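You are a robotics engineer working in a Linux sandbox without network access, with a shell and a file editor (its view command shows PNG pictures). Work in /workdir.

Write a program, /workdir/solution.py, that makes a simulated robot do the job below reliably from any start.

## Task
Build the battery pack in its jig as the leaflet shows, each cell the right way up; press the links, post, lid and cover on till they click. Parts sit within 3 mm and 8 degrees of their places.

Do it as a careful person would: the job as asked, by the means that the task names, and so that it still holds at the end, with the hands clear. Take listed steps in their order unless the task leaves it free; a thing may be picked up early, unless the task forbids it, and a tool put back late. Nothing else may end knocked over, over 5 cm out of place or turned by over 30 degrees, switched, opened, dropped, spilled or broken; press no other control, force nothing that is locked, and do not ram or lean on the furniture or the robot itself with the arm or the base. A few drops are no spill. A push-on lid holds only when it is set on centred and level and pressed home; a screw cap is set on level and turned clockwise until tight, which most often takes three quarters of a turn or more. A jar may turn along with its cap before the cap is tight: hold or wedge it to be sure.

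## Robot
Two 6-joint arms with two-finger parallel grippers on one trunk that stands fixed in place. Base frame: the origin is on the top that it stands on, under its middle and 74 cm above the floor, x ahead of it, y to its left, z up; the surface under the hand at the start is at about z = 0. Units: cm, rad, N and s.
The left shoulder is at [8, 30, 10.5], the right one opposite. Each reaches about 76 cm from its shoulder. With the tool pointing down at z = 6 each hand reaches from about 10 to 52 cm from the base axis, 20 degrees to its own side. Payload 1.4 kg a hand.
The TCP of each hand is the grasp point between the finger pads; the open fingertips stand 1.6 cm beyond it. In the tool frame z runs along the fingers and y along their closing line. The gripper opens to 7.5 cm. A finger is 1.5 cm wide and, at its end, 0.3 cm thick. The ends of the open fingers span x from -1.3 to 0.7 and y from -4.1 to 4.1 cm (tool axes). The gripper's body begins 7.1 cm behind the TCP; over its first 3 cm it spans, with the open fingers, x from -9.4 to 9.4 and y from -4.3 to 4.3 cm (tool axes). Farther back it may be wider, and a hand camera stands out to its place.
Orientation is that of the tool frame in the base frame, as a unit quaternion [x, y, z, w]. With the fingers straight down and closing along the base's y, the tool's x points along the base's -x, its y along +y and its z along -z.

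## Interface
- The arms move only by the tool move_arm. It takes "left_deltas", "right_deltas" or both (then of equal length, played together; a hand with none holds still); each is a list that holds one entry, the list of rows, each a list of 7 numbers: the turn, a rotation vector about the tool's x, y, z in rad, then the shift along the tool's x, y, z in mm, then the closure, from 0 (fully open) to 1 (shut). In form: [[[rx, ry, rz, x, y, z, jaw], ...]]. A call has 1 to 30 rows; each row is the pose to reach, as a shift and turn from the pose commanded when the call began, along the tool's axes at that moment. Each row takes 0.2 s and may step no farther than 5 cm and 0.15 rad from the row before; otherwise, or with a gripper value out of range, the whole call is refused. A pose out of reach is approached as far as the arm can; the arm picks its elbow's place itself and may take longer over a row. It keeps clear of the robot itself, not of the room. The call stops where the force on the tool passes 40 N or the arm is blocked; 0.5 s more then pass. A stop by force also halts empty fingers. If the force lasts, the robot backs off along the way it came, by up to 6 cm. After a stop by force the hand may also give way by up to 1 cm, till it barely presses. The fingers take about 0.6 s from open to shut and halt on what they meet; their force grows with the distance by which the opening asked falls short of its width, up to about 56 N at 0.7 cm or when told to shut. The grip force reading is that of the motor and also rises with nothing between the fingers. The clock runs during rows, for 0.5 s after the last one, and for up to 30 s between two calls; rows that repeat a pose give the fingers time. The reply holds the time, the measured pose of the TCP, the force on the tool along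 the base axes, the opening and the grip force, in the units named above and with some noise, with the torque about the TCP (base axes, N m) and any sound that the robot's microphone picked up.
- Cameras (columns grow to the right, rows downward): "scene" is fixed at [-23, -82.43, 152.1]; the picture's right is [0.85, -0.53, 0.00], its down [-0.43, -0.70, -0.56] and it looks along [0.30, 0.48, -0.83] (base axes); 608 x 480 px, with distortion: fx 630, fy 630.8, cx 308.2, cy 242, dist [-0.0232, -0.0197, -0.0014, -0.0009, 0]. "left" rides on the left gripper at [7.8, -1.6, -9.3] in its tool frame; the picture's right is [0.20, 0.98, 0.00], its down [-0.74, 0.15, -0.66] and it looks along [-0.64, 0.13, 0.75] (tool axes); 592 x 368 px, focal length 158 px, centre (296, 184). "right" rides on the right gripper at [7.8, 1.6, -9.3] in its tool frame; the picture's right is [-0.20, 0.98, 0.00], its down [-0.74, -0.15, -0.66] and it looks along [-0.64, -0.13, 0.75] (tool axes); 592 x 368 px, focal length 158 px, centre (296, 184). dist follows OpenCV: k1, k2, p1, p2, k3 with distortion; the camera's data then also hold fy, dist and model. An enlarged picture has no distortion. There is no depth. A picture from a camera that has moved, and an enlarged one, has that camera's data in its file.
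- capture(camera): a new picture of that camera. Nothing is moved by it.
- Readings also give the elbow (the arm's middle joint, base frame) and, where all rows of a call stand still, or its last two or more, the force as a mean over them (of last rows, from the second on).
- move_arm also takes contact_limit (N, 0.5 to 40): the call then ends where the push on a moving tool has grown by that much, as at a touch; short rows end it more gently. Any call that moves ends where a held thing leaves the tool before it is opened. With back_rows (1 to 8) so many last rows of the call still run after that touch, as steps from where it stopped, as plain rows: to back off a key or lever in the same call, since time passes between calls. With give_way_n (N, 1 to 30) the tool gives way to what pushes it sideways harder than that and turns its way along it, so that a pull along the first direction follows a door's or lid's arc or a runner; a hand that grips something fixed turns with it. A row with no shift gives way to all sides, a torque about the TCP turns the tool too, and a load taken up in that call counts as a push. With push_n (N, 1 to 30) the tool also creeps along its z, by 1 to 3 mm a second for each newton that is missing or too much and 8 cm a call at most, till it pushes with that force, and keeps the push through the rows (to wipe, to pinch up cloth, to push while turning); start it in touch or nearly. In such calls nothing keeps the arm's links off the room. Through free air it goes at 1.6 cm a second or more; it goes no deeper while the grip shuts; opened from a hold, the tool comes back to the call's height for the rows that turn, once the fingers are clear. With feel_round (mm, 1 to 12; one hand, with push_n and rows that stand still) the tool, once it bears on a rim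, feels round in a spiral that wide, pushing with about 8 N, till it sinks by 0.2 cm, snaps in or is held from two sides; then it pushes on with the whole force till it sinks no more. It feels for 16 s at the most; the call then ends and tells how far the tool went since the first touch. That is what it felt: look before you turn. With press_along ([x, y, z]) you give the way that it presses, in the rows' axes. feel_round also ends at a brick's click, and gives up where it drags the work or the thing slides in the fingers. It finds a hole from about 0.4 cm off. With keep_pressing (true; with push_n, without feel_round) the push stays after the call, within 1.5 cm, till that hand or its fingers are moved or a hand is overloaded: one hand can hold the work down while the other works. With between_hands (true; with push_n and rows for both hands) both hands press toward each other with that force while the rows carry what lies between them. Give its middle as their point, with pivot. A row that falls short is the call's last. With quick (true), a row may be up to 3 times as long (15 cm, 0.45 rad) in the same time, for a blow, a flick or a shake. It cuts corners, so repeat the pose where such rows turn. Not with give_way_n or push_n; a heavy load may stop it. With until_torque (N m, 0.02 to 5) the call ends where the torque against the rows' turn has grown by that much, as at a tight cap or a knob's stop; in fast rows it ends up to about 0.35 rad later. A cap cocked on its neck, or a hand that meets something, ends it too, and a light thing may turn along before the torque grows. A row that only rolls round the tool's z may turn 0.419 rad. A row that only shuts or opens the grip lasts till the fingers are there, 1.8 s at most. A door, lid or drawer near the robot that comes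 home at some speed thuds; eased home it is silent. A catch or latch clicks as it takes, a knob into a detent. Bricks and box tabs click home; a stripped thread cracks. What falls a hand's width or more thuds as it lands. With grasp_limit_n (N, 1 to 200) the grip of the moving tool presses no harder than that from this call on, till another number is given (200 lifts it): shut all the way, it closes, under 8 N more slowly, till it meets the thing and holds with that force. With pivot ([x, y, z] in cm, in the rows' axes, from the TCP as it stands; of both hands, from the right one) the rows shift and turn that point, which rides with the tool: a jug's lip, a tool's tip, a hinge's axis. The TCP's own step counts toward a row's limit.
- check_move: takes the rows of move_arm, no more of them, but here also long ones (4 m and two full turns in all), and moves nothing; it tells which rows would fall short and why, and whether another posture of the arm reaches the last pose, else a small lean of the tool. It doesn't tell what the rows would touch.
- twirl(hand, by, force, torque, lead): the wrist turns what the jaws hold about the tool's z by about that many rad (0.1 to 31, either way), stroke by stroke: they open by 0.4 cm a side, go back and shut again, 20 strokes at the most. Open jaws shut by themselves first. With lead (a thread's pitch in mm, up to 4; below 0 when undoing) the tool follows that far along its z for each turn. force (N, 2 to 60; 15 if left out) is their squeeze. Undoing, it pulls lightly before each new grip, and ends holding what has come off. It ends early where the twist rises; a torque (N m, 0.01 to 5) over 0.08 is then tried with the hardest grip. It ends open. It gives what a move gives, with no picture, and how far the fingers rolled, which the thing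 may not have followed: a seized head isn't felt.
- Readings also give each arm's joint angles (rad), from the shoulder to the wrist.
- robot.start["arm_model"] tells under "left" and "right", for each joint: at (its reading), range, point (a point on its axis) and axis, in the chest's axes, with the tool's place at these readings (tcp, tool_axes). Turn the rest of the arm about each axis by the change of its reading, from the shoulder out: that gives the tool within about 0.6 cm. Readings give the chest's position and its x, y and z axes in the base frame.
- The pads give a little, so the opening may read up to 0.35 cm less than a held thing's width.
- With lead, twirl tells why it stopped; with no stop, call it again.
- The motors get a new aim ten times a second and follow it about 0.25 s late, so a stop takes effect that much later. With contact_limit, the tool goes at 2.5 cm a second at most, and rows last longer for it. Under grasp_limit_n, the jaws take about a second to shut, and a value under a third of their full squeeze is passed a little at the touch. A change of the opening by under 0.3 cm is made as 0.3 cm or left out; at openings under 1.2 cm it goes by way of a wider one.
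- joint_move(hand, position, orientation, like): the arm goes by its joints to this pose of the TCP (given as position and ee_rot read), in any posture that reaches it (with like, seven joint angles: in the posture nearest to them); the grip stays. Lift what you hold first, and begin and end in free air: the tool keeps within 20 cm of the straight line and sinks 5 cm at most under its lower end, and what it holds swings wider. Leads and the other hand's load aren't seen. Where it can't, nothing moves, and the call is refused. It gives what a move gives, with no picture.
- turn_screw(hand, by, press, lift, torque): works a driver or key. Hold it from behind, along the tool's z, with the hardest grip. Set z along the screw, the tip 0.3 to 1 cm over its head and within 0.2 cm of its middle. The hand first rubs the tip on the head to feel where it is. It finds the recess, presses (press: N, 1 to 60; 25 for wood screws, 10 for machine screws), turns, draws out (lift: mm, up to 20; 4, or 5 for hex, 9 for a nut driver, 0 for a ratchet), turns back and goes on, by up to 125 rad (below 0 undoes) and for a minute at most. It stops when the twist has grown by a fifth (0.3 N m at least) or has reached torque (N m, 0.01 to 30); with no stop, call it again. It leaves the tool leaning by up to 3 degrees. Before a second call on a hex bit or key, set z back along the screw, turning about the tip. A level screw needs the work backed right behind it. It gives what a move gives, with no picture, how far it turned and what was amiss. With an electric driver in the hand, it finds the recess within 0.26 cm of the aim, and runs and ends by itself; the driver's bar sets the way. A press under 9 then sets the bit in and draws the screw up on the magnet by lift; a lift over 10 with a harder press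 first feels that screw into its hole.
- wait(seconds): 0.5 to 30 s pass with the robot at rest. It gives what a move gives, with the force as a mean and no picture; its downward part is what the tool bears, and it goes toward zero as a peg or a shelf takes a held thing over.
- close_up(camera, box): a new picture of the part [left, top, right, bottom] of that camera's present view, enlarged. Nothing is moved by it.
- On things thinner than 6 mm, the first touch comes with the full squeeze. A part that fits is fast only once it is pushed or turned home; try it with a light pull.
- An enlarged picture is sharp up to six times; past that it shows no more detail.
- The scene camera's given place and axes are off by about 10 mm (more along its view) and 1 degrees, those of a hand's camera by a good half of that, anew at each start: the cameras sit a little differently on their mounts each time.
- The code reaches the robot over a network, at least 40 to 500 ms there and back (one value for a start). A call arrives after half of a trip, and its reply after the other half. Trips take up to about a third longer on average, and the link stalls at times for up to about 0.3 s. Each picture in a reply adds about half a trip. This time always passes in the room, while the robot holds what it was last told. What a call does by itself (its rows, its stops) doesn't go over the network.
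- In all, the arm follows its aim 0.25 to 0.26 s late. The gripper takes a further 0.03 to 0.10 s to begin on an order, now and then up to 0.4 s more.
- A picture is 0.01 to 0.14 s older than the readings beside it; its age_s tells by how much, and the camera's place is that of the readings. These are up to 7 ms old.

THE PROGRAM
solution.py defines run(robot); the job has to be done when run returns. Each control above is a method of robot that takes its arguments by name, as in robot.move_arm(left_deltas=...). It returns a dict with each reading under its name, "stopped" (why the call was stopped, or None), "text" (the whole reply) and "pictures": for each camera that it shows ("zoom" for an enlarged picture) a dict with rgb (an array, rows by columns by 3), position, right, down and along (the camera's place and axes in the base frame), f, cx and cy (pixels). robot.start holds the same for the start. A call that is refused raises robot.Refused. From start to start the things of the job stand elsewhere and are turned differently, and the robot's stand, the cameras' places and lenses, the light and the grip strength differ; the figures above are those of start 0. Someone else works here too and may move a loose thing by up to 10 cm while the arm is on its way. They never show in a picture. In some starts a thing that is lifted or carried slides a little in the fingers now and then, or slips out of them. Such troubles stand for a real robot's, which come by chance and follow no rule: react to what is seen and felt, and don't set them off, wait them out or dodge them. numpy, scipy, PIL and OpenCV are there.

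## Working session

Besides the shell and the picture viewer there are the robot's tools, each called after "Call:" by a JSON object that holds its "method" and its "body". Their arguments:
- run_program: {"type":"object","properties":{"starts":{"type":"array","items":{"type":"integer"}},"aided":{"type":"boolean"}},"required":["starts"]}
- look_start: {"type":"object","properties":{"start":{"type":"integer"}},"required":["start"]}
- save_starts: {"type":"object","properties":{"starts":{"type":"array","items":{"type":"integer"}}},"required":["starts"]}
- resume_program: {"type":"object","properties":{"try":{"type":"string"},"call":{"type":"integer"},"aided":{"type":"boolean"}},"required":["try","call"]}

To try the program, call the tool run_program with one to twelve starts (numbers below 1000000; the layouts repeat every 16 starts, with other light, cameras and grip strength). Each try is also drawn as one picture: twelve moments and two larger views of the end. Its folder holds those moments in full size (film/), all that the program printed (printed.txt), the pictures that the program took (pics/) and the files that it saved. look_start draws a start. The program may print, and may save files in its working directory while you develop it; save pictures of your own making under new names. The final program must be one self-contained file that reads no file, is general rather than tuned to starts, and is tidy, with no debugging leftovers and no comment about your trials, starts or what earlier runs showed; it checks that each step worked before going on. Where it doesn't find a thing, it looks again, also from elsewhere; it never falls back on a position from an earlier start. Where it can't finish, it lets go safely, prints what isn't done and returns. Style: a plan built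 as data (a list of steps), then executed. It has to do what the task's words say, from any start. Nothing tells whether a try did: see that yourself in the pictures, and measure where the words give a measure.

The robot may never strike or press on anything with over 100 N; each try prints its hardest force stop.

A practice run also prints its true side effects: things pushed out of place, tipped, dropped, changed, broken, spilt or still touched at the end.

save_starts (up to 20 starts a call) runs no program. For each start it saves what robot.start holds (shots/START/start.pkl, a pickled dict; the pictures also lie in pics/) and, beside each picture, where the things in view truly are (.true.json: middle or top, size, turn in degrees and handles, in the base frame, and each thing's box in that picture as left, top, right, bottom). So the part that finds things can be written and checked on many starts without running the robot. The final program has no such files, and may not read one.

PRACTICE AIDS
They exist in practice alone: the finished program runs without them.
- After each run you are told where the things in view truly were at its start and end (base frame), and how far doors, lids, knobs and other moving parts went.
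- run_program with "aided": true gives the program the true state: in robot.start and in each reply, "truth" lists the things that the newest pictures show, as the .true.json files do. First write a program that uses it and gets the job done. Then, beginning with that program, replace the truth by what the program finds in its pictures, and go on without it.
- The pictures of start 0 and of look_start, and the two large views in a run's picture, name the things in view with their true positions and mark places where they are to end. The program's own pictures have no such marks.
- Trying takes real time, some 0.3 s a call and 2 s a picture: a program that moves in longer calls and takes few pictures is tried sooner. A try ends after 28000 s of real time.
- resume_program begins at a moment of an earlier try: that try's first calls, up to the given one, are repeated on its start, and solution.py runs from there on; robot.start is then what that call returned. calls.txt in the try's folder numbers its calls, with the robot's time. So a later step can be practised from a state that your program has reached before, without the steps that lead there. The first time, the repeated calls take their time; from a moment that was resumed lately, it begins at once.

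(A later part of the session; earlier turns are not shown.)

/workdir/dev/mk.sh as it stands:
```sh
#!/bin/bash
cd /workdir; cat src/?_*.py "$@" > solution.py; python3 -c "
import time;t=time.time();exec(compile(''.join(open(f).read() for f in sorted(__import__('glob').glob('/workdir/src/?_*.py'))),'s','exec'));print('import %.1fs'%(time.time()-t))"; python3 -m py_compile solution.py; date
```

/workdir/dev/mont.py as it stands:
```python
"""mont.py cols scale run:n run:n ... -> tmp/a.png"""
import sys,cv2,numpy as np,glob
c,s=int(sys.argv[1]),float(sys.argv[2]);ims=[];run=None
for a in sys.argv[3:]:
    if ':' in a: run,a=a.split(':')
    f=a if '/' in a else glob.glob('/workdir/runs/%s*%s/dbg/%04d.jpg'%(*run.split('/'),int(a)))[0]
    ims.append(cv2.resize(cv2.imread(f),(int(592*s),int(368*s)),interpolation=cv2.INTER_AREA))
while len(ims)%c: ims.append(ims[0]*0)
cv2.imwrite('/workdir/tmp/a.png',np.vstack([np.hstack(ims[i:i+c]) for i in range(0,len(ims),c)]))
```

Call:
{"method": "resume_program", "body": {"try": "051_start1697", "call": 239}}

```text
start 1697: the program ran to its end; ended at 513 s after 60 calls; force stops 0; side effects: none; picture: runs/052_start1697/film.png
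truly, at the start (base frame, cm): pack base middle [38.0, 5.0, 2.7], turned -95.0 degrees; green cell middle [26.4, 26.6, 2.5], turned -81.0 degrees; green cell middle [14.3, 26.4, 2.2], turned 175.0 degrees; green cell middle [27.1, 22.4, 2.5], turned -81.0 degrees; green cell middle [27.7, 18.3, 2.5], turned -81.0 degrees; green cell middle [30.5, 35.7, 2.5], turned -81.0 degrees; green cell middle [31.8, 27.4, 2.5], turned -81.0 degrees; green cell middle [31.2, 31.6, 2.5], turned -84.0 degrees; green cell middle [32.4, 23.3, 2.5], turned -81.0 degrees; green cell middle [33.1, 19.1, 2.5], turned -81.0 degrees; heat sensor middle [45.2, -10.9, 2.4], turned -81.0 degrees; cell link middle [16.5, -5.1, 0.5], turned 133.0 degrees; cell link middle [20.1, -18.3, 0.5], turned 36.0 degrees; cell link middle [23.8, -25.2, 0.5], turned 114.0 degrees; cell link middle [45.6, 0.7, 0.5], turned -116.0 degrees; terminal post middle [7.0, -15.8, 1.0], turned 11.0 degrees
truly, at the end (base frame, cm): pack base middle [28.0, 2.0, 3.1], turned -81.0 degrees; green cell middle [26.7, 1.4, 2.9], turned 84.0 degrees; green cell middle [26.4, 26.6, 2.5], turned -81.0 degrees; green cell middle [14.3, 26.4, 2.2], turned 175.0 degrees; green cell middle [27.1, 22.4, 2.5], turned -81.0 degrees; green cell middle [25.9, 6.7, 2.9], turned -107.0 degrees; green cell middle [30.5, 35.7, 2.5], turned -81.0 degrees; green cell middle [28.9, 4.5, 2.9], turned -106.0 degrees; green cell middle [31.2, 31.6, 2.5], turned -84.0 degrees; green cell middle [37.4, 29.7, 1.1], turned -3.0 degrees; green cell middle [33.1, 19.1, 2.5], turned -81.0 degrees; heat sensor middle [28.3, 0.3, 3.7], turned -47.0 degrees; cell link middle [20.1, -18.3, 0.5], turned 36.0 degrees; cell link middle [23.8,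 -25.2, 0.5], turned 114.0 degrees; terminal post middle [7.0, -15.8, 1.0], turned 11.0 degrees; pack lid middle [38.3, -15.0, 1.8], turned 86.0 degrees
```

```bash
cd /workdir; grep -v "^  M" runs/052_start1697/out.txt | cut -c1-200 | head -90
```

```text
BEGIN
RECOVER 1
  P l t373.9 n1 [26.45  1.69 13.96] off [-0.13  0.39  0.16] c F [ 0.  0. -0.] g0.00 
  P r t374.7 n1 [ 26.92 -41.65  17.09] off [-1.14  0.76 -1.04] c F [-1.  1. -1.] g1.35 
  P r t375.7 n1 [ 26.91 -41.66  17.1 ] off [-1.22  0.65 -0.94] c F [-1.  0. -2.] g0.00 
  P l t382.0 n26 [21.52 42.14 17.37] off [-0.41 -0.71  2.12] w F [0. 1. 0.] g0.00 
  P r t387.6 n23 [24.37 -3.89 14.68] off [ 2.69  0.3  -1.67] w F [-1. -2. -1.] g0.00 
VIEW missing cell cpu 3.7/6
  P r t397.3 n23 [ 26.8  -41.8   17.17] off [-1.88 -0.58  1.38] w F [ 1. -0.  1.] g0.00 
  P l t402.9 n23 [23.39  2.5  14.65] off [-0.29 -0.   -0.52] w F [-0.  2. -2.] g0.00 
VIEW missing  cpu 3.1/10
NEXT_MOVE left cell (25.66 1.35 4.92 y10.9 t102.3) w4.3 tool [27.91  1.98  5.52] tilt 16  drop 0.00 final False cpu 14.6/25
  P l t423.4 n8 [27.89  2.11 12.76] off [0.59 0.98 0.59] w F [-1.  1.  0.] g0.00 
  P l t424.6 n1 [27.96  2.01 12.68] off [-1.75  0.53  2.46] c F [-1.  2. -1.] g5.85 
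VIEW missing  cpu 0.7/26
  P l t428.8 n2 [28.65  2.23  8.48] off [-0.35  0.26 -0.58] w F [ 0. -1.  1.] g5.85 
  P l t430.5 n5 [28.04  2.04  5.79] off [-0.47 -0.41  1.82] w F [ 2. -2.  1.] g5.85 
  P l t432.0 n1 [28.    2.02  5.8 ] off [ 0.81  0.27 -2.2 ] c F [ 0. -1. -0.] g4.20 
  P l t433.6 n5 [28.1  2.1  8.6] off [ 0.98  0.79 -1.92] w F [-0.  1. -2.] g4.20 
NEXT_MOVE left cell (25.83 1.40 7.76 y11.6 t101.8) w4.3 tool [35.49 30.5   2.44] tilt 0 (35.50 28.36 1.12 y90.0 t90.0) drop 0.00 final False cpu 14.0/42
  P l t454.2 n27 [35.34 30.47  5.26] off [-1.5  -0.28 -1.88] w F [1. 0. 1.] g4.20 
  P l t455.9 n4 [35.38 30.32  3.01] off [-0.95 -1.73 -0.51] w F [-1.  1.  1.] g4.20 
  P l t457.3 n4 [35.42 30.5   2.48] off [-0.57  0.13  2.67] w F [ 0. -1.  4.] g4.20 
  P l t458.1 n1 [35.38 30.49  2.51] off [-0.4  -0.13  0.27] c F [-3. -0. -1.] g4.20 
  P l t459.4 n1 [35.43 30.54  2.5 ] off [0.08 0.33 0.21] c F [-1.  0. -1.] g4.92 
  P l t461.0 n5 [35.51 30.52  5.69] off [ 0.79 -0.16  1.87] w F [-0. -1. -1.] g4.92 
NEXT_MOVE left cell (11.26 43.71 0.00 y4.4 t0.1) w2.2 tool [11.23 43.41  4.66] tilt 18  drop 0.00 final False cpu 2.4/45
  P l t464.5 n1 [35.52 30.54  5.73] off [-1.07 -0.52 -4.42] c F [-0.  0. -1.] g3.72 
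  P l t470.1 n24 [11.23 43.32 11.91] off [ 0.06 -0.85  2.5 ] w F [2. 0. 2.] g3.72 
VIEW missing  cpu 0.2/45
  P l t472.6 n2 [11.31 43.56  7.37] off [-0.3   0.21 -2.89] w F [0. 0. 2.] g3.72 
  P l t474.4 n4 [11.27 43.53  4.89] off [-0.69 -0.08  2.28] w F [0. 1. 0.] g3.72 
  P l t475.4 n1 [11.29 43.56  4.89] off [0.4  1.04 2.17] c F [-1. -0.  2.] g2.10 
  P l t477.0 n5 [11.3  43.55  7.87] off [ 0.06 -0.15 -0.21] w F [ 0.  0. -2.] g2.10 
NEXT_MOVE left cell (11.35 43.88 3.03 y84.4 t0.4) w2.2 tool [26.15  1.62  5.52] tilt 18 (26.34 1.34 0.68 y-77.7 t0.1) drop 0.00 final True cpu 0.3/47
  P l t487.3 n40 [26.09  1.75 11.42] off [ 1.23  1.92 -0.41] c F [ 2. -0.  2.] g2.10 
  P l t489.4 n1 [26.09  1.69 10.98] off [-0.75  0.86 -0.48] w F [ 1. -1.  1.] g2.10 
  P l t490.1 n1 [26.15  1.55 11.04] off [-0.17 -0.51  0.11] w F [-1. -0.  0.] g2.10 
  P l t491.1 n2 [26.16  1.64 10.15] off [-0.07  0.33 -0.88] w F [0. 0. 0.] g2.10 
  P l t492.5 n4 [26.09  1.61  9.49] off [-0.76  0.09  1.43] w F [ 1. -2.  1.] g2.10 
  P l t493.9 n4 [26.2   1.65  8.85] off [0.37 0.42 1.6 ] w F [0. 0. 1.] g2.10 
  P l t494.9 n2 [26.15  1.55  7.91] off [-0.14 -0.51 -1.41] w F [-1.  2. -0.] g2.10 
  P l t496.3 n4 [26.18  1.59  6.99] off [ 0.09 -0.17 -1.2 ] w F [ 1. -0.  0.] g2.10 
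  P l t497.7 n4 [26.2   1.63  6.24] off [0.32 0.28 0.5 ] w F [ 3. -3.  0.] g2.10 
  P l t498.7 n2 [26.12  1.54  5.5 ] off [-0.43 -0.66  0.63] w F [ 1. -0.  5.] g2.10 
EASE cell 0.00 in
  P l t499.7 n1 [26.15  1.54  5.55] off [0.28 0.01 0.52] c F [-2.  2. -2.] g2.10 
  P l t500.7 n1 [26.16  1.55  5.53] off [0.38 0.12 0.32] c F [-0.  1. -2.] g2.82 
  P l t502.3 n5 [26.35  1.57  8.62] off [1.84 0.18 0.87] w F [-0.  0. -3.] g2.82 
  P l t503.2 n1 [26.47  1.47 11.69] off [ 1.25 -0.98  1.7 ] w F [-0. -0. -2.] g2.82 
INSPECT plus-up cell 3 cpu 0.3/49
ACCOMPLISH plus-up cell 3 ============================== cpu 47.9/49
RECOVER 2
  P l t504.6 n1 [26.32  1.33 11.7 ] off [-0.82 -0.7   0.1 ] c F [0. 2. 1.] g2.82 
  P r t505.4 n1 [ 26.6  -41.73  17.07] off [-2.13  0.68 -1.02] c F [-1.  1. -2.] g0.00 
RECOVER 3
  P l t506.3 n1 [26.29  1.32 11.71] off [-0.31 -0.13  0.1 ] c F [-0.  1. -0.] g2.82 
  P r t507.1 n1 [ 26.58 -41.74  17.04] off [-0.19 -0.02 -0.3 ] c F [-0.  0. -2.] g0.00 
  P l t512.7 n24 [21.32 41.99 17.18] off [-2.82 -0.96  0.25] w F [ 1. -1. -1.] g2.82 
END real 188 cpu 49
```

```bash
cd /workdir; cat > tmp/bp.py <<'E'
import re,glob
for f in sorted(glob.glob('runs/04[2-9]_start*/out.txt')+glob.glob('runs/05*_start*/out.txt')):
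    on=False; out=[]; last=''
    for l in open(f):
        if l.startswith('ACCOMPLISH'): on=True; last=l[11:26]
        m=re.match(r'  M (\d+) . base e([\d.]+) p([-\d.]+)',l)
        if on and m and float(m[3])<-0.2: out.append((m[1],m[2],m[3],last))
    if out: print(f,len(out),out[:5])
E
python3 tmp/bp.py; grep -n "class Hopeless" -B6 -A6 src/*.py
```

```text
runs/048_start1653/out.txt 1 [('222', '0.56', '-0.42', 'link 4 ========')]
runs/048_start1656/out.txt 1 [('198', '0.80', '-0.57', 'link 2 ========')]
runs/048_start1657/out.txt 2 [('229', '0.79', '-0.26', 'link 2 ========'), ('231', '0.77', '-0.30', 'link 2 ========')]
runs/048_start1658/out.txt 1 [('291', '0.80', '-0.66', 'link 4 ========')]
runs/048_start1659/out.txt 1 [('227', '0.57', '-0.29', 'link 4 ========')]
runs/048_start1662/out.txt 1 [('239', '0.00', '-0.68', 'link 4 ========')]
runs/048_start1667/out.txt 1 [('231', '0.71', '-1.00', 'link 4 ========')]
runs/048_start1668/out.txt 3 [('169', '0.35', '-0.45', 'minus-up cell 4'), ('172', '0.39', '-0.53', 'minus-up cell 4'), ('214', '0.54', '-0.57', 'link 4 ========')]
runs/048_start1671/out.txt 3 [('215', '0.69', '-0.35', 'link 3 ========'), ('225', '0.76', '-1.00', 'link 4 ========'), ('231', '0.81', '-0.96', 'link 4 ========')]
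runs/050_start1673/out.txt 1 [('171', '0.78', '-0.24', 'minus-up cell 4')]
runs/050_start1674/out.txt 1 [('275', '0.00', '-1.00', 'link 4 ========')]
runs/050_start1675/out.txt 1 [('231', '0.79', '-0.23', 'link 4 ========')]
runs/050_start1679/out.txt 1 [('248', '0.00', '-1.00', 'link 4 ========')]
runs/050_start1680/out.txt 1 [('237', '0.50', '-0.42', 'link 4 ========')]
runs/050_start1681/out.txt 1 [('285', '0.00', '-1.00', 'link 4 ========')]
runs/050_start1684/out.txt 1 [('166', '0.37', '-0.96', 'minus-up cell 4')]
runs/050_start1687/out.txt 1 [('241', '0.73', '-1.00', 'link 4 ========')]
runs/051_start1682/out.txt 3 [('235', '0.64', '-0.24', 'link 3 ========'), ('254', '0.89', '-0.23', 'link 4 ========'), ('260', '0.52', '-0.27', 'link 4 ========')]
runs/051_start1688/out.txt 1 [('196', '0.87', '-0.26', 'link 2 ========')]
runs/051_start1697/out.txt 43 [('246', '0.18', '-0.92', 'plus-up cell 2 '), ('249', '0.20', '-0.98', 'plus-up cell 2 '), ('256', '0.16', '-1.00', 'plus-up cell 3 '), ('259', '0.16', '-1.00', 'plus-up cell 3 '), ('330', '0.11', '-0.52', 'plus-up cell 3 ')]
runs/051_start1699/out.txt 1 [('222', '1.00', '-0.96', 'link 4 ========')]
runs/051_start1700/out.txt 1 [('213', '0.60', '-0.26', 'link 4 ========')]
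runs/051_start1703/out.txt 1 [('240', '0.76', '-0.54', 'link 4 ========')]
src/a_geometry.py-22-
src/a_geometry.py-23-
src/a_geometry.py-24-class Trouble(Exception):
src/a_geometry.py-25-    """A move did not go as it should."""
src/a_geometry.py-26-
src/a_geometry.py-27-
src/a_geometry.py:28:class Hopeless(Exception):
src/a_geometry.py-29-    """The job cannot be finished."""
src/a_geometry.py-30-
src/a_geometry.py-31-
src/a_geometry.py-32-# ---------------------------------------------------------------- geometry
src/a_geometry.py-33-
src/a_geometry.py-34-def spin(axis, angle):
```

```bash
cd /workdir; cp -r src src_053; dev/mk.sh; awk 'length>120' solution.py | wc -l; wc -l solution.py; grep -n -i "dbg\|pickle\|open(\|truth\|trial\|start [0-9]\|TODO\|print(" solution.py; head -32 solution.py; python3 -m pyflakes solution.py 2>&1 | head; cp solution.py final_053.py
```

```text
import 0.8s
0
2068 solution.py
602:            trial = noise[:, None] + size * RANDOM.normal(size=(len(poses), tries, 6)) * (np.arange(tries) > 0)[:, None]
603:            moved = poses[:, None] @ nudge(trial @ np.swapaxes(steps, 1, 2))
605:            best = (match * scale - 0.25 * (trial ** 2).sum(-1)).argmax(1)
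606:            noise = trial[count, best]
2021:                print(f"{step.name}: {trouble}")
2067:        print(f"Stopped: {trouble}. Not done: {', '.join(step.name for step in to_do)}.")
"""Builds the battery pack in its jig.

The hand cameras find the parts by colour and measure them by fitting edge
models. One Kalman filter holds the poses of the parts together with the errors
of both arms. A planner picks arm and grasp for each step of PLAN, with a stop on
the table where a part has to be turned or handed on. Units: cm, rad, N.
"""
import contextlib
import copy
import itertools
import math
from dataclasses import dataclass

import cv2
import numpy as np
from scipy.spatial.transform import Rotation

cv2.setNumThreads(1)
PI = math.pi
X, Y, Z = range(3)
EYE = np.eye(4)


class Trouble(Exception):
    """A move did not go as it should."""


class Hopeless(Exception):
    """The job cannot be finished."""


# ---------------------------------------------------------------- geometry
python3.13: No module named pyflakes
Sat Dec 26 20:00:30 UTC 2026
```

Call:
{"method": "run_program", "body": {"starts": [1712,1713,1714,1715,1716,1717,1718,1719,1720,1721,1722,1723]}}

```text
start 1712: the program ran to its end; ended at 1052 s after 683 calls; force stops 0; side effects: none; picture: runs/053_start1712/film.png
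truly, at the start (base frame, cm): pack base middle [14.8, 12.1, 2.7], turned 91.0 degrees; green cell middle [14.8, 28.5, 2.2], turned -84.0 degrees; green cell middle [26.4, 26.6, 2.5], turned -81.0 degrees; green cell middle [19.0, 31.4, 2.2], turned 161.0 degrees; green cell middle [27.1, 22.4, 2.5], turned -81.0 degrees; green cell middle [38.9, 6.1, 2.2], turned 60.0 degrees; green cell middle [30.5, 35.7, 2.5], turned -81.0 degrees; green cell middle [31.8, 27.4, 2.5], turned -81.0 degrees; green cell middle [31.1, 31.6, 2.5], turned -81.0 degrees; green cell middle [32.4, 23.3, 2.5], turned -81.0 degrees; green cell middle [33.1, 19.1, 2.5], turned -81.0 degrees; heat sensor middle [45.2, -10.9, 2.4], turned -81.0 degrees; cell link middle [24.5, -25.7, 0.5], turned 130.0 degrees; cell link middle [13.3, -9.1, 0.5], turned -148.0 degrees; cell link middle [15.1, -1.8, 0.5], turned 29.0 degrees; cell link middle [47.0, -29.9, 0.5], turned -103.0 degrees
truly, at the end (base frame, cm): pack base middle [28.0, 2.0, 3.1], turned -81.0 degrees; terminal post middle [27.3, 6.9, 7.3], turned -80.0 degrees; pack lid middle [28.1, 1.6, 4.6], turned -81.0 degrees; contact cover middle [27.3, 6.9, 8.8], turned -81.0 degrees; hammer case middle [21.0, 52.6, 4.1], turned -81.0 degrees; hammer pin middle [34.8, 55.0, 1.7], turned -81.0 degrees; motor sleeve middle [16.6, 61.5, 4.1], turned -81.0 degrees; hammer pin middle [34.2, 58.7, 1.7], turned -81.0 degrees; cam spring middle [24.2, 67.7, 0.9], turned -81.0 degrees; vane rotor middle [32.4, 70.1, 4.4], turned -81.0 degrees; hammer cage middle [15.1, 70.9, 2.2], turned -81.0 degrees; new rotor middle [37.0, -77.0, 6.3], turned -81.0 degrees
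link 2: the fingers did not shut on the link alone

start 1713: the program ran to its end; ended at 1435 s after 807 calls; force stops 0; side effects: none; picture: runs/053_start1713/film.png
truly, at the start (base frame, cm): pack base middle [38.0, 5.0, 2.7], turned -95.0 degrees; green cell middle [26.4, 26.6, 2.5], turned -81.0 degrees; green cell middle [14.3, 26.4, 2.2], turned 175.0 degrees; green cell middle [27.1, 22.4, 2.5], turned -81.0 degrees; green cell middle [27.7, 18.3, 2.5], turned -81.0 degrees; green cell middle [30.5, 35.7, 2.5], turned -81.0 degrees; green cell middle [31.8, 27.4, 2.5], turned -81.0 degrees; green cell middle [31.2, 31.6, 2.5], turned -84.0 degrees; green cell middle [32.4, 23.3, 2.5], turned -81.0 degrees; green cell middle [33.1, 19.1, 2.5], turned -81.0 degrees; heat sensor middle [45.2, -10.9, 2.4], turned -81.0 degrees; cell link middle [16.5, -5.1, 0.5], turned 133.0 degrees; cell link middle [20.1, -18.3, 0.5], turned 36.0 degrees; cell link middle [45.6, 0.7, 0.5], turned -116.0 degrees; terminal post middle [7.0, -15.8, 1.0], turned 11.0 degrees; pack lid middle [38.3, -15.0, 1.8], turned 86.0 degrees
truly, at the end (base frame, cm): pack base middle [28.0, 2.0, 3.1], turned -81.0 degrees; green cell middle [29.8, -0.9, 2.9], turned 157.0 degrees; green cell middle [28.5, 7.2, 2.9], turned 19.0 degrees; green cell middle [27.6, -3.9, 2.9], turned 140.0 degrees; green cell middle [30.3, -3.5, 2.9], turned -121.0 degrees; green cell middle [26.8, 1.4, 2.9], turned -175.0 degrees; green cell middle [27.2, -1.3, 2.9], turned 167.0 degrees; green cell middle [29.0, 4.5, 2.9], turned -164.0 degrees; green cell middle [29.4, 1.8, 2.9], turned -153.0 degrees; green cell middle [26.0, 6.8, 2.9], turned -114.0 degrees; green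 cell middle [26.4, 4.1, 2.9], turned -155.0 degrees; heat sensor middle [28.4, 0.3, 3.7], turned -53.0 degrees; cell link middle [29.2, 3.1, 5.5], turned 99.0 degrees; cell link middle [30.0, -2.2, 5.5], turned 98.0 degrees; cell link middle [26.6, 2.7, 5.5], turned -81.0 degrees; cell link middle [27.4, -2.6, 5.5], turned -82.0 degrees
plus-up cell 4: the fingers did not shut on the cell alone

start 1714: the program ran to its end; ended at 999 s after 700 calls; force stops 0; side effects: none; picture: runs/053_start1714/film.png
truly, at the start (base frame, cm): pack base middle [40.1, -3.2, 2.7], turned -109.0 degrees; green cell middle [16.1, 23.6, 2.2], turned -152.0 degrees; green cell middle [26.4, 16.6, 2.5], turned -81.0 degrees; green cell middle [25.8, 20.7, 2.5], turned -81.0 degrees; green cell middle [27.1, 12.4, 2.5], turned -81.0 degrees; green cell middle [27.7, 8.3, 2.5], turned -81.0 degrees; green cell middle [30.5, 25.7, 2.5], turned -81.0 degrees; green cell middle [40.2, 21.9, 2.2], turned -95.0 degrees; green cell middle [31.1, 21.6, 2.5], turned -81.0 degrees; green cell middle [37.9, 16.3, 2.2], turned 62.0 degrees; green cell middle [33.1, 9.1, 2.5], turned -81.0 degrees; heat sensor middle [45.2, -20.9, 2.4], turned -81.0 degrees; cell link middle [39.5, -29.9, 0.5], turned -97.0 degrees; cell link middle [47.7, -40.1, 0.5], turned 142.0 degrees; cell link middle [29.1, -33.0, 0.5], turned 7.0 degrees; terminal post middle [21.8, -23.4, 1.0], turned -90.0 degrees
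truly, at the end (base frame, cm): pack base middle [28.0, -8.1, 3.1], turned -81.0 degrees; terminal post middle [27.3, -3.1, 7.3], turned -81.0 degrees; pack lid middle [28.1, -8.4, 4.6], turned -81.0 degrees; contact cover middle [27.3, -3.1, 8.8], turned -81.0 degrees; hammer case middle [21.0, 42.6, 4.1], turned -81.0 degrees; motor sleeve middle [16.6, 51.5, 4.1], turned -81.0 degrees
plus-up cell 3: the fingers did not shut on the cell alone

start 1715: the program ran to its end; ended at 1095 s after 647 calls; force stops 0; side effects: none; picture: runs/053_start1715/film.png
truly, at the start (base frame, cm): pack base middle [38.9, 12.5, 2.7], turned -7.0 degrees; green cell middle [30.3, 41.6, 2.2], turned 3.0 degrees; green cell middle [26.4, 26.6, 2.5], turned -81.0 degrees; green cell middle [27.1, 22.4, 2.5], turned -81.0 degrees; green cell middle [27.7, 18.3, 2.5], turned -81.0 degrees; green cell middle [30.5, 35.7, 2.5], turned -81.0 degrees; green cell middle [31.8, 27.4, 2.5], turned -81.0 degrees; green cell middle [31.1, 31.6, 2.5], turned -81.0 degrees; green cell middle [43.4, 24.0, 2.2], turned -164.0 degrees; green cell middle [33.1, 19.1, 2.5], turned -81.0 degrees; heat sensor middle [45.2, -10.9, 2.4], turned -81.0 degrees; cell link middle [33.1, -18.4, 0.5], turned -21.0 degrees; cell link middle [15.4, -20.6, 0.5], turned -172.0 degrees; cell link middle [22.1, -11.9, 0.5], turned 173.0 degrees; cell link middle [54.2, -26.6, 0.5], turned 98.0 degrees; terminal post middle [17.1, -0.8, 1.0], turned 54.0 degrees
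truly, at the end (base frame, cm): pack base middle [28.0, 1.9, 3.1], turned -81.0 degrees; pack lid middle [28.1, 1.6, 4.6], turned -81.0 degrees; contact cover middle [27.3, 6.9, 8.8], turned -81.0 degrees; hammer case middle [21.0, 52.6, 4.1], turned -81.0 degrees; hammer pin middle [34.8, 55.0, 1.7], turned -81.0 degrees; hammer pin middle [34.2, 58.7, 1.7], turned -81.0 degrees; motor sleeve middle [16.6, 61.5, 4.1], turned -81.0 degrees; drive anvil middle [33.3, 64.1, 4.3], turned 9.0 degrees; cam spring middle [24.2, 67.7, 0.9], turned -81.0 degrees; vane rotor middle [32.4, 70.1, 4.4], turned -81.0 degrees; hammer cage middle [15.1, 70.9, 2.2], turned -81.0 degrees; new rotor middle [37.0, -77.0, 6.3], turned -81.0 degrees

start 1716: the program ran to its end; ended at 1029 s after 697 calls; force stops 0; side effects: none; picture: runs/053_start1716/film.png
truly, at the start (base frame, cm): pack base middle [42.7, -3.8, 2.7], turned -99.0 degrees; green cell middle [11.1, 12.7, 2.2], turned 26.0 degrees; green cell middle [26.4, 16.6, 2.5], turned -81.0 degrees; green cell middle [10.1, 19.3, 2.2], turned 153.0 degrees; green cell middle [27.1, 12.4, 2.5], turned -81.0 degrees; green cell middle [27.7, 8.3, 2.5], turned -81.0 degrees; green cell middle [30.5, 25.7, 2.5], turned -81.0 degrees; green cell middle [31.8, 17.4, 2.5], turned -81.0 degrees; green cell middle [31.1, 21.6, 2.5], turned -81.0 degrees; green cell middle [32.4, 13.3, 2.5], turned -81.0 degrees; green cell middle [33.1, 9.1, 2.5], turned -81.0 degrees; heat sensor middle [45.2, -20.9, 2.4], turned -81.0 degrees; cell link middle [10.0, -11.7, 0.5], turned 116.0 degrees; cell link middle [32.8, -42.9, 0.5], turned -78.0 degrees; cell link middle [38.3, -28.4, 0.5], turned 70.0 degrees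; cell link middle [16.2, -22.1, 0.5], turned -153.0 degrees
truly, at the end (base frame, cm): pack base middle [28.0, -8.1, 3.1], turned -81.0 degrees; terminal post middle [27.2, -3.1, 7.3], turned -81.0 degrees; pack lid middle [28.0, -8.4, 4.6], turned -81.0 degrees; contact cover middle [27.2, -3.1, 8.8], turned 99.0 degrees; hammer case middle [21.0, 42.6, 4.1], turned -81.0 degrees; hammer pin middle [34.2, 48.7, 1.7], turned -81.0 degrees; drive anvil middle [33.3, 54.1, 4.3], turned 9.0 degrees
base into the jig: stopped in row 4 (left hand): the held thing left the tool; the commanded pose is now the measured one
plus-up cell 5: the arm fell short

start 1717: the program ran to its end; ended at 1028 s after 644 calls; force stops 0; side effects: none; picture: runs/053_start1717/film.png
truly, at the start (base frame, cm): pack base middle [17.6, 1.8, 2.7], turned -100.0 degrees; green cell middle [17.6, 25.7, 2.2], turned -93.0 degrees; green cell middle [26.4, 16.6, 2.5], turned -81.0 degrees; green cell middle [25.8, 20.7, 2.5], turned -81.0 degrees; green cell middle [27.1, 12.4, 2.5], turned -81.0 degrees; green cell middle [38.4, -3.9, 2.2], turned 126.0 degrees; green cell middle [30.5, 25.7, 2.5], turned -81.0 degrees; green cell middle [52.1, 13.8, 2.2], turned 10.0 degrees; green cell middle [31.1, 21.6, 2.5], turned -81.0 degrees; green cell middle [44.8, 11.0, 2.2], turned -146.0 degrees; green cell middle [33.1, 9.1, 2.5], turned -81.0 degrees; heat sensor middle [45.2, -20.9, 2.4], turned -81.0 degrees; cell link middle [31.1, -24.3, 0.5], turned 78.0 degrees; cell link middle [21.9, -11.3, 0.5], turned 158.0 degrees; cell link middle [14.9, -21.9, 0.5], turned 69.0 degrees; cell link middle [38.8, -14.6, 0.5], turned -32.0 degrees
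truly, at the end (base frame, cm): pack base middle [28.0, -8.0, 3.1], turned -81.0 degrees; cell link middle [27.4, -12.6, 5.5], turned 99.0 degrees; terminal post middle [27.3, -3.1, 7.3], turned -81.0 degrees; pack lid middle [28.1, -8.4, 4.6], turned -81.0 degrees; contact cover middle [27.3, -3.1, 8.8], turned -82.0 degrees

start 1718: the program ran to its end; ended at 1102 s after 682 calls; force stops 0; side effects: none; picture: runs/053_start1718/film.png
truly, at the start (base frame, cm): pack base middle [37.8, 4.7, 2.7], turned -74.0 degrees; green cell middle [26.4, 26.6, 2.5], turned -81.0 degrees; green cell middle [22.3, 17.9, 2.2], turned -56.0 degrees; green cell middle [27.1, 22.4, 2.5], turned -81.0 degrees; green cell middle [27.7, 18.3, 2.5], turned -81.0 degrees; green cell middle [30.5, 35.7, 2.5], turned -81.0 degrees; green cell middle [31.8, 27.4, 2.5], turned -81.0 degrees; green cell middle [31.1, 31.6, 2.5], turned -81.0 degrees; green cell middle [32.4, 23.3, 2.5], turned -81.0 degrees; green cell middle [33.1, 19.1, 2.5], turned -81.0 degrees; heat sensor middle [45.2, -10.9, 2.4], turned -81.0 degrees; cell link middle [9.8, -15.3, 0.5], turned -139.0 degrees; cell link middle [32.7, -40.2, 0.5], turned -126.0 degrees; cell link middle [22.0, -12.5, 0.5], turned 117.0 degrees; cell link middle [18.6, -1.7, 0.5], turned 132.0 degrees; terminal post middle [35.4, -24.5, 1.0], turned -31.0 degrees
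truly, at the end (base frame, cm): pack base middle [28.0, 2.0, 3.1], turned -81.0 degrees; green cell middle [29.8, -0.8, 2.9], turned -25.0 degrees; green cell middle [27.2, -1.3, 2.9], turned 144.0 degrees; green cell middle [25.9, 6.7, 2.9], turned -99.0 degrees; green cell middle [28.5, 7.1, 2.9], turned -105.0 degrees; green cell middle [28.9, 4.4, 2.9], turned 127.0 degrees; green cell middle [26.3, 4.0, 2.9], turned -169.0 degrees; green cell middle [26.7, 1.4, 2.9], turned -176.0 degrees; green cell middle [29.3, 1.8, 2.9], turned -72.0 degrees; heat sensor middle [28.2, 0.2, 3.7], turned 166.0 degrees; cell link middle [29.9, -2.2, 5.5], turned -82.0 degrees; cell link middle [27.4, -2.6, 5.5], turned 98.0 degrees; cell link middle [29.1, 3.1, 5.5], turned 99.0 degrees; terminal post middle [27.2, 6.9, 7.4], turned -81.0 degrees; pack lid middle [28.0, 1.6, 4.6], turned -82.0 degrees; contact cover middle [27.0, 7.1, 10.2], turned -83.0 degrees

start 1719: the program ran to its end; ended at 1021 s after 650 calls; force stops 0; side effects: none; picture: runs/053_start1719/film.png
truly, at the start (base frame, cm): pack base middle [41.9, 8.7, 2.7], turned -55.0 degrees; green cell middle [13.4, 30.1, 2.2], turned 162.0 degrees; green cell middle [26.4, 26.6, 2.5], turned -81.0 degrees; green cell middle [6.7, 17.6, 2.2], turned 137.0 degrees; green cell middle [27.1, 22.4, 2.5], turned -81.0 degrees; green cell middle [26.0, 10.9, 2.6], turned 150.0 degrees; green cell middle [30.5, 35.7, 2.5], turned -81.0 degrees; green cell middle [31.8, 27.4, 2.5], turned -81.0 degrees; green cell middle [31.1, 31.6, 2.5], turned -81.0 degrees; green cell middle [40.8, 22.1, 2.2], turned 37.0 degrees; green cell middle [33.1, 19.1, 2.5], turned -81.0 degrees; heat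 sensor middle [45.2, -10.9, 2.4], turned -81.0 degrees; cell link middle [33.3, -24.6, 0.5], turned 18.0 degrees; cell link middle [12.3, -13.8, 0.5], turned 178.0 degrees; cell link middle [29.8, -13.0, 0.5], turned -68.0 degrees; cell link middle [10.7, -1.7, 0.5], turned -101.0 degrees
truly, at the end (base frame, cm): pack base middle [28.0, 2.0, 3.1], turned -81.0 degrees; cell link middle [27.5, -2.6, 5.5], turned 98.0 degrees; terminal post middle [27.3, 6.9, 7.3], turned -80.0 degrees; pack lid middle [28.1, 1.6, 4.6], turned -81.0 degrees; contact cover middle [27.3, 6.9, 8.8], turned -81.0 degrees; hammer case middle [21.0, 52.6, 4.1], turned -81.0 degrees; hammer pin middle [34.8, 55.0, 1.7], turned -81.0 degrees; hammer pin middle [34.2, 58.7, 1.7], turned -81.0 degrees; motor sleeve middle [16.6, 61.5, 4.1], turned -81.0 degrees; drive anvil middle [33.3, 64.1, 4.3], turned 9.0 degrees; cam spring middle [24.2, 67.7, 0.9], turned -81.0 degrees; vane rotor middle [32.4, 70.1, 4.4], turned -81.0 degrees; hammer cage middle [15.1, 70.9, 2.2], turned -81.0 degrees
link 2: the fingers did not shut on the link alone

start 1720: the program ran to its end; ended at 1013 s after 681 calls; force stops 0; side effects: none; picture: runs/053_start1720/film.png
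truly, at the start (base frame, cm): pack base middle [45.5, -27.3, 2.7], turned -54.0 degrees; green cell middle [17.1, -13.8, 2.2], turned 19.0 degrees; green cell middle [31.4, -8.4, 2.5], turned -81.0 degrees; green cell middle [30.8, -4.3, 2.5], turned -81.0 degrees; green cell middle [32.1, -12.6, 2.5], turned -81.0 degrees; green cell middle [18.3, -19.4, 2.2], turned -125.0 degrees; green cell middle [35.5, 0.7, 2.5], turned -81.0 degrees; green cell middle [36.8, -7.6, 2.5], turned -81.0 degrees; green cell middle [36.1, -3.4, 2.5], turned -81.0 degrees; green cell middle [46.0, -14.8, 2.2], turned 132.0 degrees; green cell middle [38.1, -15.9, 2.5], turned -81.0 degrees; heat sensor middle [50.2, -45.9, 2.4], turned -81.0 degrees; cell link middle [51.4, -41.1, 0.5], turned 148.0 degrees; cell link middle [47.6, -73.1, 0.5], turned -154.0 degrees; cell link middle [43.0, -53.8, 0.5], turned 104.0 degrees; cell link middle [33.1, -49.9, 0.5], turned -103.0 degrees
truly, at the end (base frame, cm): pack base middle [33.0, -33.1, 3.1], turned -81.0 degrees; terminal post middle [32.2, -28.1, 7.3], turned -81.0 degrees; pack lid middle [33.1, -33.5, 4.6], turned -81.0 degrees; contact cover middle [32.2, -28.1, 8.8], turned 100.0 degrees; hammer cage middle [20.1, 35.9, 2.2], turned -81.0 degrees; cam spring middle [29.2, 32.7, 0.9], turned -81.0 degrees; vane rotor middle [37.4, 35.1, 4.4], turned -81.0 degrees; motor sleeve middle [21.6, 26.5, 4.1], turned -81.0 degrees; drive anvil middle [38.3, 29.1, 4.3], turned 9.0 degrees; bronze end plate middle [23.4, 59.7, 0.6], turned -81.0 degrees; hammer case middle [26.0, 17.6, 4.1], turned -81.0 degrees; hammer pin middle [39.2, 23.7, 1.7], turned -81.0 degrees; hammer pin middle [39.8, 20.0, 1.7], turned -81.0 degrees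; alloy end plate middle [22.4, 69.1, 0.6], turned -81.0 degrees; leaflet middle [57.2, 53.4, 13.3], turned -81.0 degrees; leaflet middle [67.0, -28.1, 13.3], turned -81.0 degrees

start 1721: the program ran to its end; ended at 836 s after 624 calls; force stops 0; side effects: none; picture: runs/053_start1721/film.png
truly, at the start (base frame, cm): pack base middle [47.2, -12.4, 2.7], turned -82.0 degrees; green cell middle [38.8, 6.9, 2.2], turned -177.0 degrees; green cell middle [31.4, -8.4, 2.5], turned -81.0 degrees; green cell middle [21.1, -15.4, 2.2], turned 93.0 degrees; green cell middle [32.1, -12.6, 2.5], turned -81.0 degrees; green cell middle [43.2, -27.4, 2.2], turned -148.0 degrees; green cell middle [35.5, 0.7, 2.5], turned -81.0 degrees; green cell middle [36.8, -7.6, 2.5], turned -81.0 degrees; green cell middle [36.1, -3.4, 2.5], turned -81.0 degrees; green cell middle [37.4, -11.7, 2.5], turned -81.0 degrees; green cell middle [38.1, -15.9, 2.5], turned -81.0 degrees; heat sensor middle [50.2, -45.9, 2.4], turned -81.0 degrees; cell link middle [46.7, -34.3, 0.5], turned -29.0 degrees; cell link middle [24.8, -46.5, 0.5], turned 83.0 degrees; cell link middle [38.5, -70.9, 0.5], turned 15.0 degrees; cell link middle [43.3, -46.5, 0.5], turned -92.0 degrees
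truly, at the end (base frame, cm): pack base middle [33.0, -33.0, 3.1], turned -81.0 degrees; green cell middle [32.6, -39.0, 2.9], turned 45.0 degrees; terminal post middle [32.3, -28.1, 7.3], turned -81.0 degrees; pack lid middle [33.1, -33.4, 4.6], turned -81.0 degrees; contact cover middle [32.3, -28.1, 8.8], turned -81.0 degrees; hammer cage middle [20.1, 35.9, 2.2], turned -81.0 degrees; cam spring middle [29.2, 32.7, 0.9], turned -81.0 degrees; vane rotor middle [37.4, 35.1, 4.4], turned -81.0 degrees; motor sleeve middle [21.6, 26.5, 4.1], turned -81.0 degrees; drive anvil middle [38.3, 29.1, 4.3], turned 9.0 degrees; bronze end plate middle [23.4, 59.7, 0.6], turned -81.0 degrees; hammer case middle [26.0, 17.6, 4.1], turned -81.0 degrees; hammer pin middle [39.2, 23.7, 1.7], turned -81.0 degrees; hammer pin middle [39.8, 20.0, 1.7], turned -81.0 degrees; alloy end plate middle [22.4, 69.1, 0.6], turned -81.0 degrees; leaflet middle [57.2, 53.4, 13.3], turned -81.0 degrees

start 1722: the program ran to its end; ended at 1051 s after 631 calls; force stops 0; side effects: none; picture: runs/053_start1722/film.png
truly, at the start (base frame, cm): pack base middle [41.9, 9.4, 2.7], turned -91.0 degrees; green cell middle [25.1, 34.9, 2.5], turned -81.0 degrees; green cell middle [26.4, 26.6, 2.5], turned -81.0 degrees; green cell middle [25.8, 30.7, 2.5], turned -81.0 degrees; green cell middle [27.1, 22.4, 2.5], turned -81.0 degrees; green cell middle [27.7, 18.3, 2.5], turned -81.0 degrees; green cell middle [30.5, 35.7, 2.5], turned -81.0 degrees; green cell middle [42.6, 29.7, 2.2], turned 28.0 degrees; green cell middle [31.1, 31.6, 2.5], turned -81.0 degrees; green cell middle [38.7, 23.5, 2.2], turned -111.0 degrees; green cell middle [33.1, 19.1,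 2.5], turned -81.0 degrees; heat sensor middle [45.2, -10.9, 2.4], turned -81.0 degrees; cell link middle [34.1, -13.5, 0.5], turned 123.0 degrees; cell link middle [12.5, -4.1, 0.5], turned 0.0 degrees; cell link middle [21.0, -28.1, 0.5], turned -179.0 degrees; terminal post middle [28.0, -35.3, 1.0], turned 90.0 degrees
truly, at the end (base frame, cm): pack base middle [28.0, 1.9, 3.1], turned -81.0 degrees; terminal post middle [27.3, 6.9, 7.3], turned -80.0 degrees; pack lid middle [28.1, 1.6, 4.6], turned -82.0 degrees; contact cover middle [27.3, 6.9, 8.8], turned 99.0 degrees; hammer case middle [21.0, 52.6, 4.1], turned -81.0 degrees; motor sleeve middle [16.6, 61.5, 4.1], turned -81.0 degrees; cam spring middle [24.2, 67.7, 0.9], turned -81.0 degrees

start 1723: the program ran to its end; ended at 986 s after 627 calls; force stops 0; side effects: none; picture: runs/053_start1723/film.png
truly, at the start (base frame, cm): pack base middle [41.2, 8.2, 2.7], turned -74.0 degrees; green cell middle [17.0, 31.4, 2.2], turned -108.0 degrees; green cell middle [26.4, 26.6, 2.5], turned -81.0 degrees; green cell middle [14.7, 19.7, 2.2], turned 176.0 degrees; green cell middle [27.1, 22.4, 2.5], turned -81.0 degrees; green cell middle [20.8, 1.0, 2.2], turned 15.0 degrees; green cell middle [30.5, 35.7, 2.5], turned -81.0 degrees; green cell middle [44.0, 19.8, 2.2], turned 59.0 degrees; green cell middle [31.1, 31.6, 2.5], turned -81.0 degrees; green cell middle [43.5, 25.2, 2.2], turned 127.0 degrees; green cell middle [33.1, 19.1, 2.5], turned -81.0 degrees; heat sensor middle [45.2, -10.9, 2.4], turned -81.0 degrees; cell link middle [41.1, -17.9, 0.5], turned -24.0 degrees; cell link middle [37.9, -22.9, 0.5], turned 8.0 degrees; cell link middle [22.0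, -33.3, 0.5], turned -177.0 degrees; terminal post middle [10.5, -14.3, 1.0], turned 61.0 degrees
truly, at the end (base frame, cm): pack base middle [28.0, 2.0, 3.1], turned -81.0 degrees; green cell middle [30.1, -3.6, 2.9], turned 123.0 degrees; terminal post middle [27.2, 6.9, 7.3], turned -80.0 degrees; pack lid middle [28.0, 1.6, 4.6], turned -81.0 degrees; contact cover middle [27.2, 6.9, 8.8], turned 99.0 degrees; hammer case middle [21.0, 52.6, 4.1], turned -81.0 degrees; motor sleeve middle [16.6, 61.5, 4.1], turned -81.0 degrees; drive anvil middle [33.3, 64.1, 4.3], turned 9.0 degrees; cam spring middle [24.2, 67.7, 0.9], turned -81.0 degrees; vane rotor middle [32.4, 70.1, 4.4], turned -81.0 degrees; new rotor middle [37.0, -77.0, 6.3], turned -81.0 degrees
```

View /workdir/runs/053_start1718/film.png

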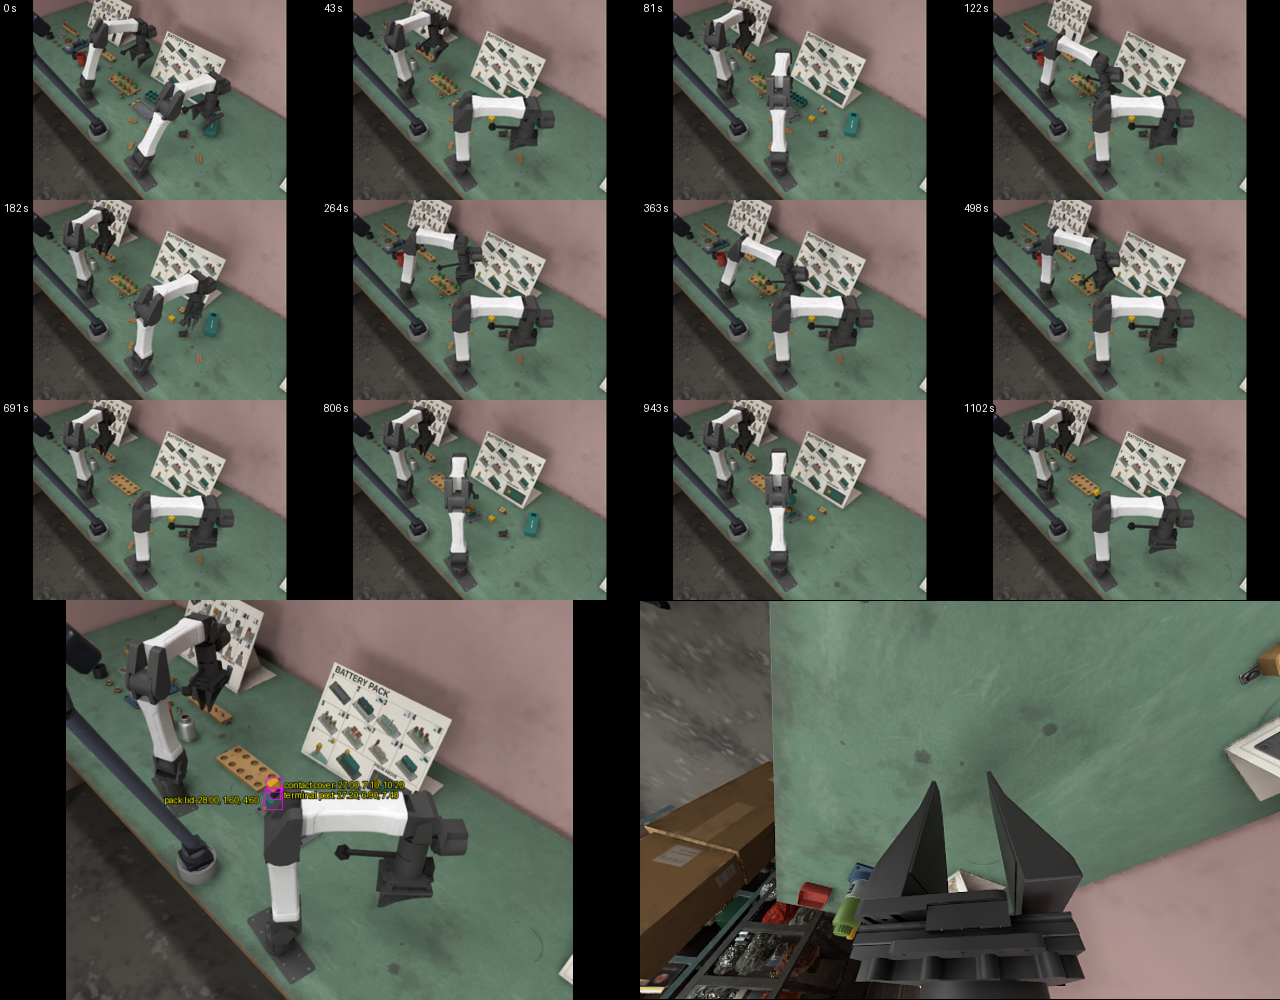

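```bash
cd /workdir; tail -45 runs/053_start1718/calls.txt | cut -c1-200; ls runs/053_start1718/ runs/053_start1718/film; ls runs/053_start1718/pics | tail -24
```

```text
638 1028.5 s move_arm
639 1029.4 s move_arm
640 1030.9 s move_arm
641 1032.4 s move_arm
642 1036.7 s move_arm
643 1037.5 s move_arm
644 1038.7 s move_arm
645 1042.9 s move_arm
646 1043.8 s move_arm
647 1044.7 s move_arm
648 1045.6 s move_arm
649 1046.5 s move_arm
650 1047.4 s move_arm
651 1048.9 s move_arm
652 1050.5 s move_arm
653 1055.0 s move_arm
654 1055.9 s move_arm
655 1056.8 s move_arm
656 1058.3 s move_arm
657 1062.8 s move_arm
658 1063.7 s move_arm
659 1064.9 s move_arm
660 1066.4 s move_arm
661 1067.9 s move_arm
662 1072.2 s move_arm
663 1073.1 s move_arm
664 1074.0 s move_arm
665 1075.5 s move_arm
666 1077.0 s move_arm
667 1081.5 s move_arm
668 1082.4 s move_arm
669 1083.3 s move_arm
670 1084.2 s move_arm
671 1085.1 s move_arm
672 1086.2 s move_arm
673 1087.9 s move_arm
674 1088.8 s move_arm
675 1089.0 s close_up
676 1089.5 s close_up
677 1091.0 s move_arm
678 1091.9 s move_arm
679 1092.8 s move_arm
680 1093.7 s move_arm
681 1100.6 s move_arm
682 1102.3 s move_arm
runs/053_start1718/:
calls.txt
film
film.png
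pics
printed.txt
solution.py

runs/053_start1718/film:
00_0s.png
01_43s.png
02_81s.png
03_122s.png
04_182s.png
05_264s.png
06_363s.png
07_498s.png
08_691s.png
09_806s.png
10_943s.png
11_1102s.png
633_zoom.json
633_zoom.png
635_zoom.json
635_zoom.png
636_zoom.json
636_zoom.png
663_zoom.json
663_zoom.png
664_zoom.json
664_zoom.png
667_right.json
667_right.png
668_zoom.json
668_zoom.png
673_zoom.json
673_zoom.png
676_zoom.json
676_zoom.png
677_zoom.json
677_zoom.png
731_zoom.json
731_zoom.png
732_zoom.json
732_zoom.png
```

```bash
cd /workdir; R=runs/053_start1718/pics; python3 dev/mont.py 3 1 $R/663_zoom.png $R/673_zoom.png $R/676_zoom.png $R/677_zoom.png $R/731_zoom.png $R/732_zoom.png; sed -n 612,640p runs/053_start1718/calls.txt
```

```text
612 984.3 s move_arm
613 984.5 s capture
614 985.1 s close_up
615 986.8 s move_arm
616 988.8 s move_arm
617 990.4 s move_arm
618 992.1 s move_arm
619 992.3 s close_up
620 998.9 s move_arm
621 999.0 s close_up
622 999.5 s close_up
623 1000.7 s move_arm
624 1002.1 s move_arm
625 1003.6 s move_arm
626 1005.1 s move_arm
627 1009.7 s move_arm
628 1010.6 s move_arm
629 1011.5 s move_arm
630 1012.4 s move_arm
631 1013.3 s move_arm
632 1014.4 s move_arm
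633 1015.9 s move_arm
634 1020.6 s move_arm
635 1021.5 s move_arm
636 1023.1 s move_arm
637 1024.2 s move_arm
638 1028.5 s move_arm
639 1029.4 s move_arm
640 1030.9 s move_arm
```

View /workdir/tmp/a.png

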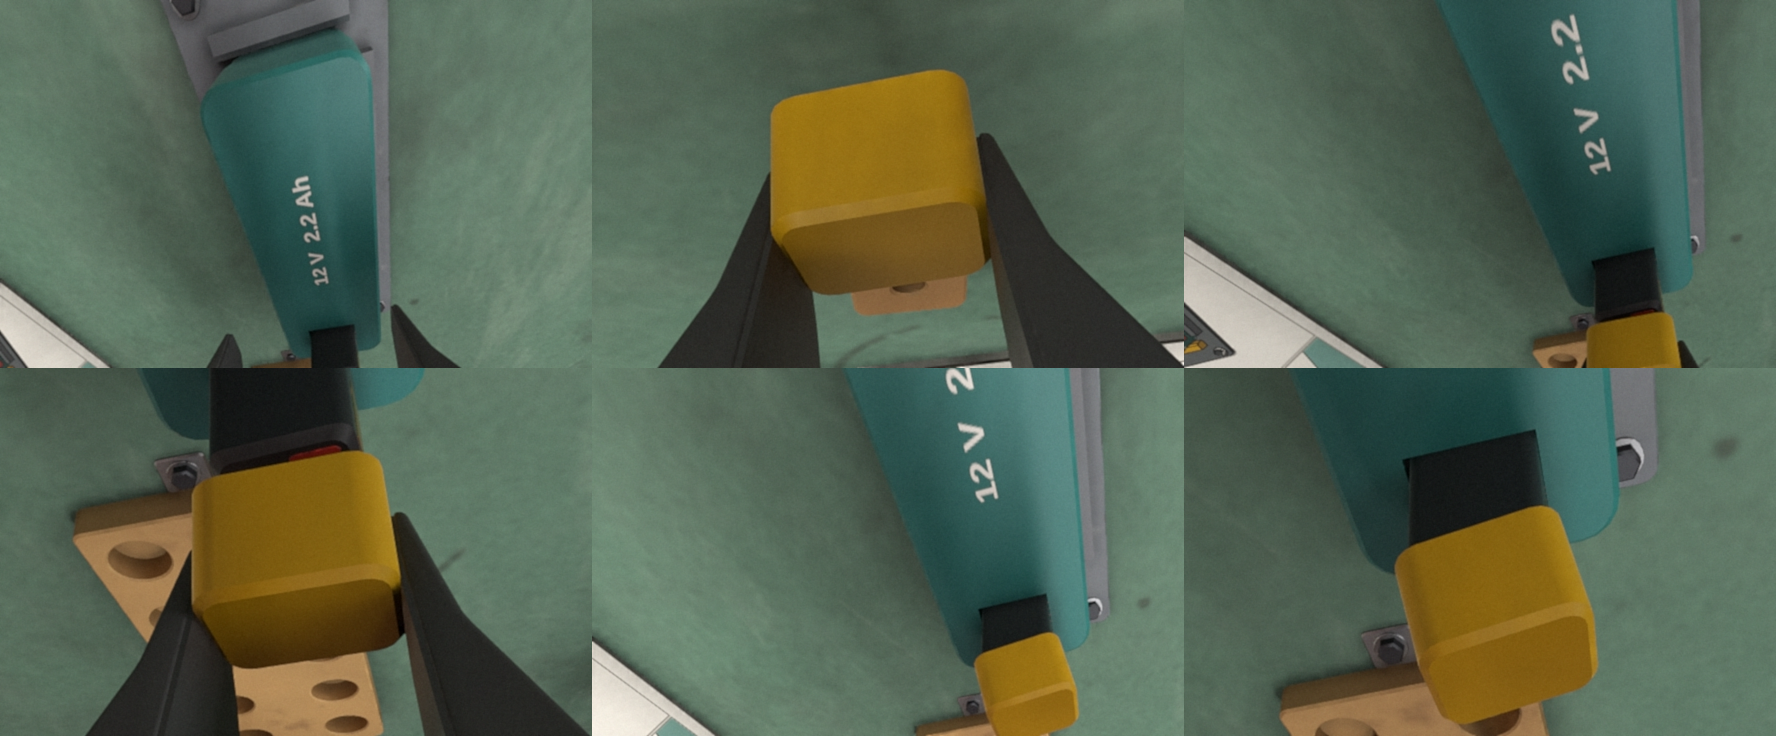

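```bash
cd /workdir; dev/mk.sh dev/hooks.py; for s in 1713 1715; do ls runs/053_start$s/pics/*zoom.png | tail -1; done; python3 dev/mont.py 6 0.5 $(for s in 1712 1713 1714 1715 1716 1717 1718 1719 1720 1721 1722 1723; do ls -v runs/053_start$s/pics/*zoom.png | tail -1; done)
```

```text
import 1.2s
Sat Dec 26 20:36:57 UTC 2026
runs/053_start1713/pics/862_zoom.png
runs/053_start1715/pics/698_zoom.png
```

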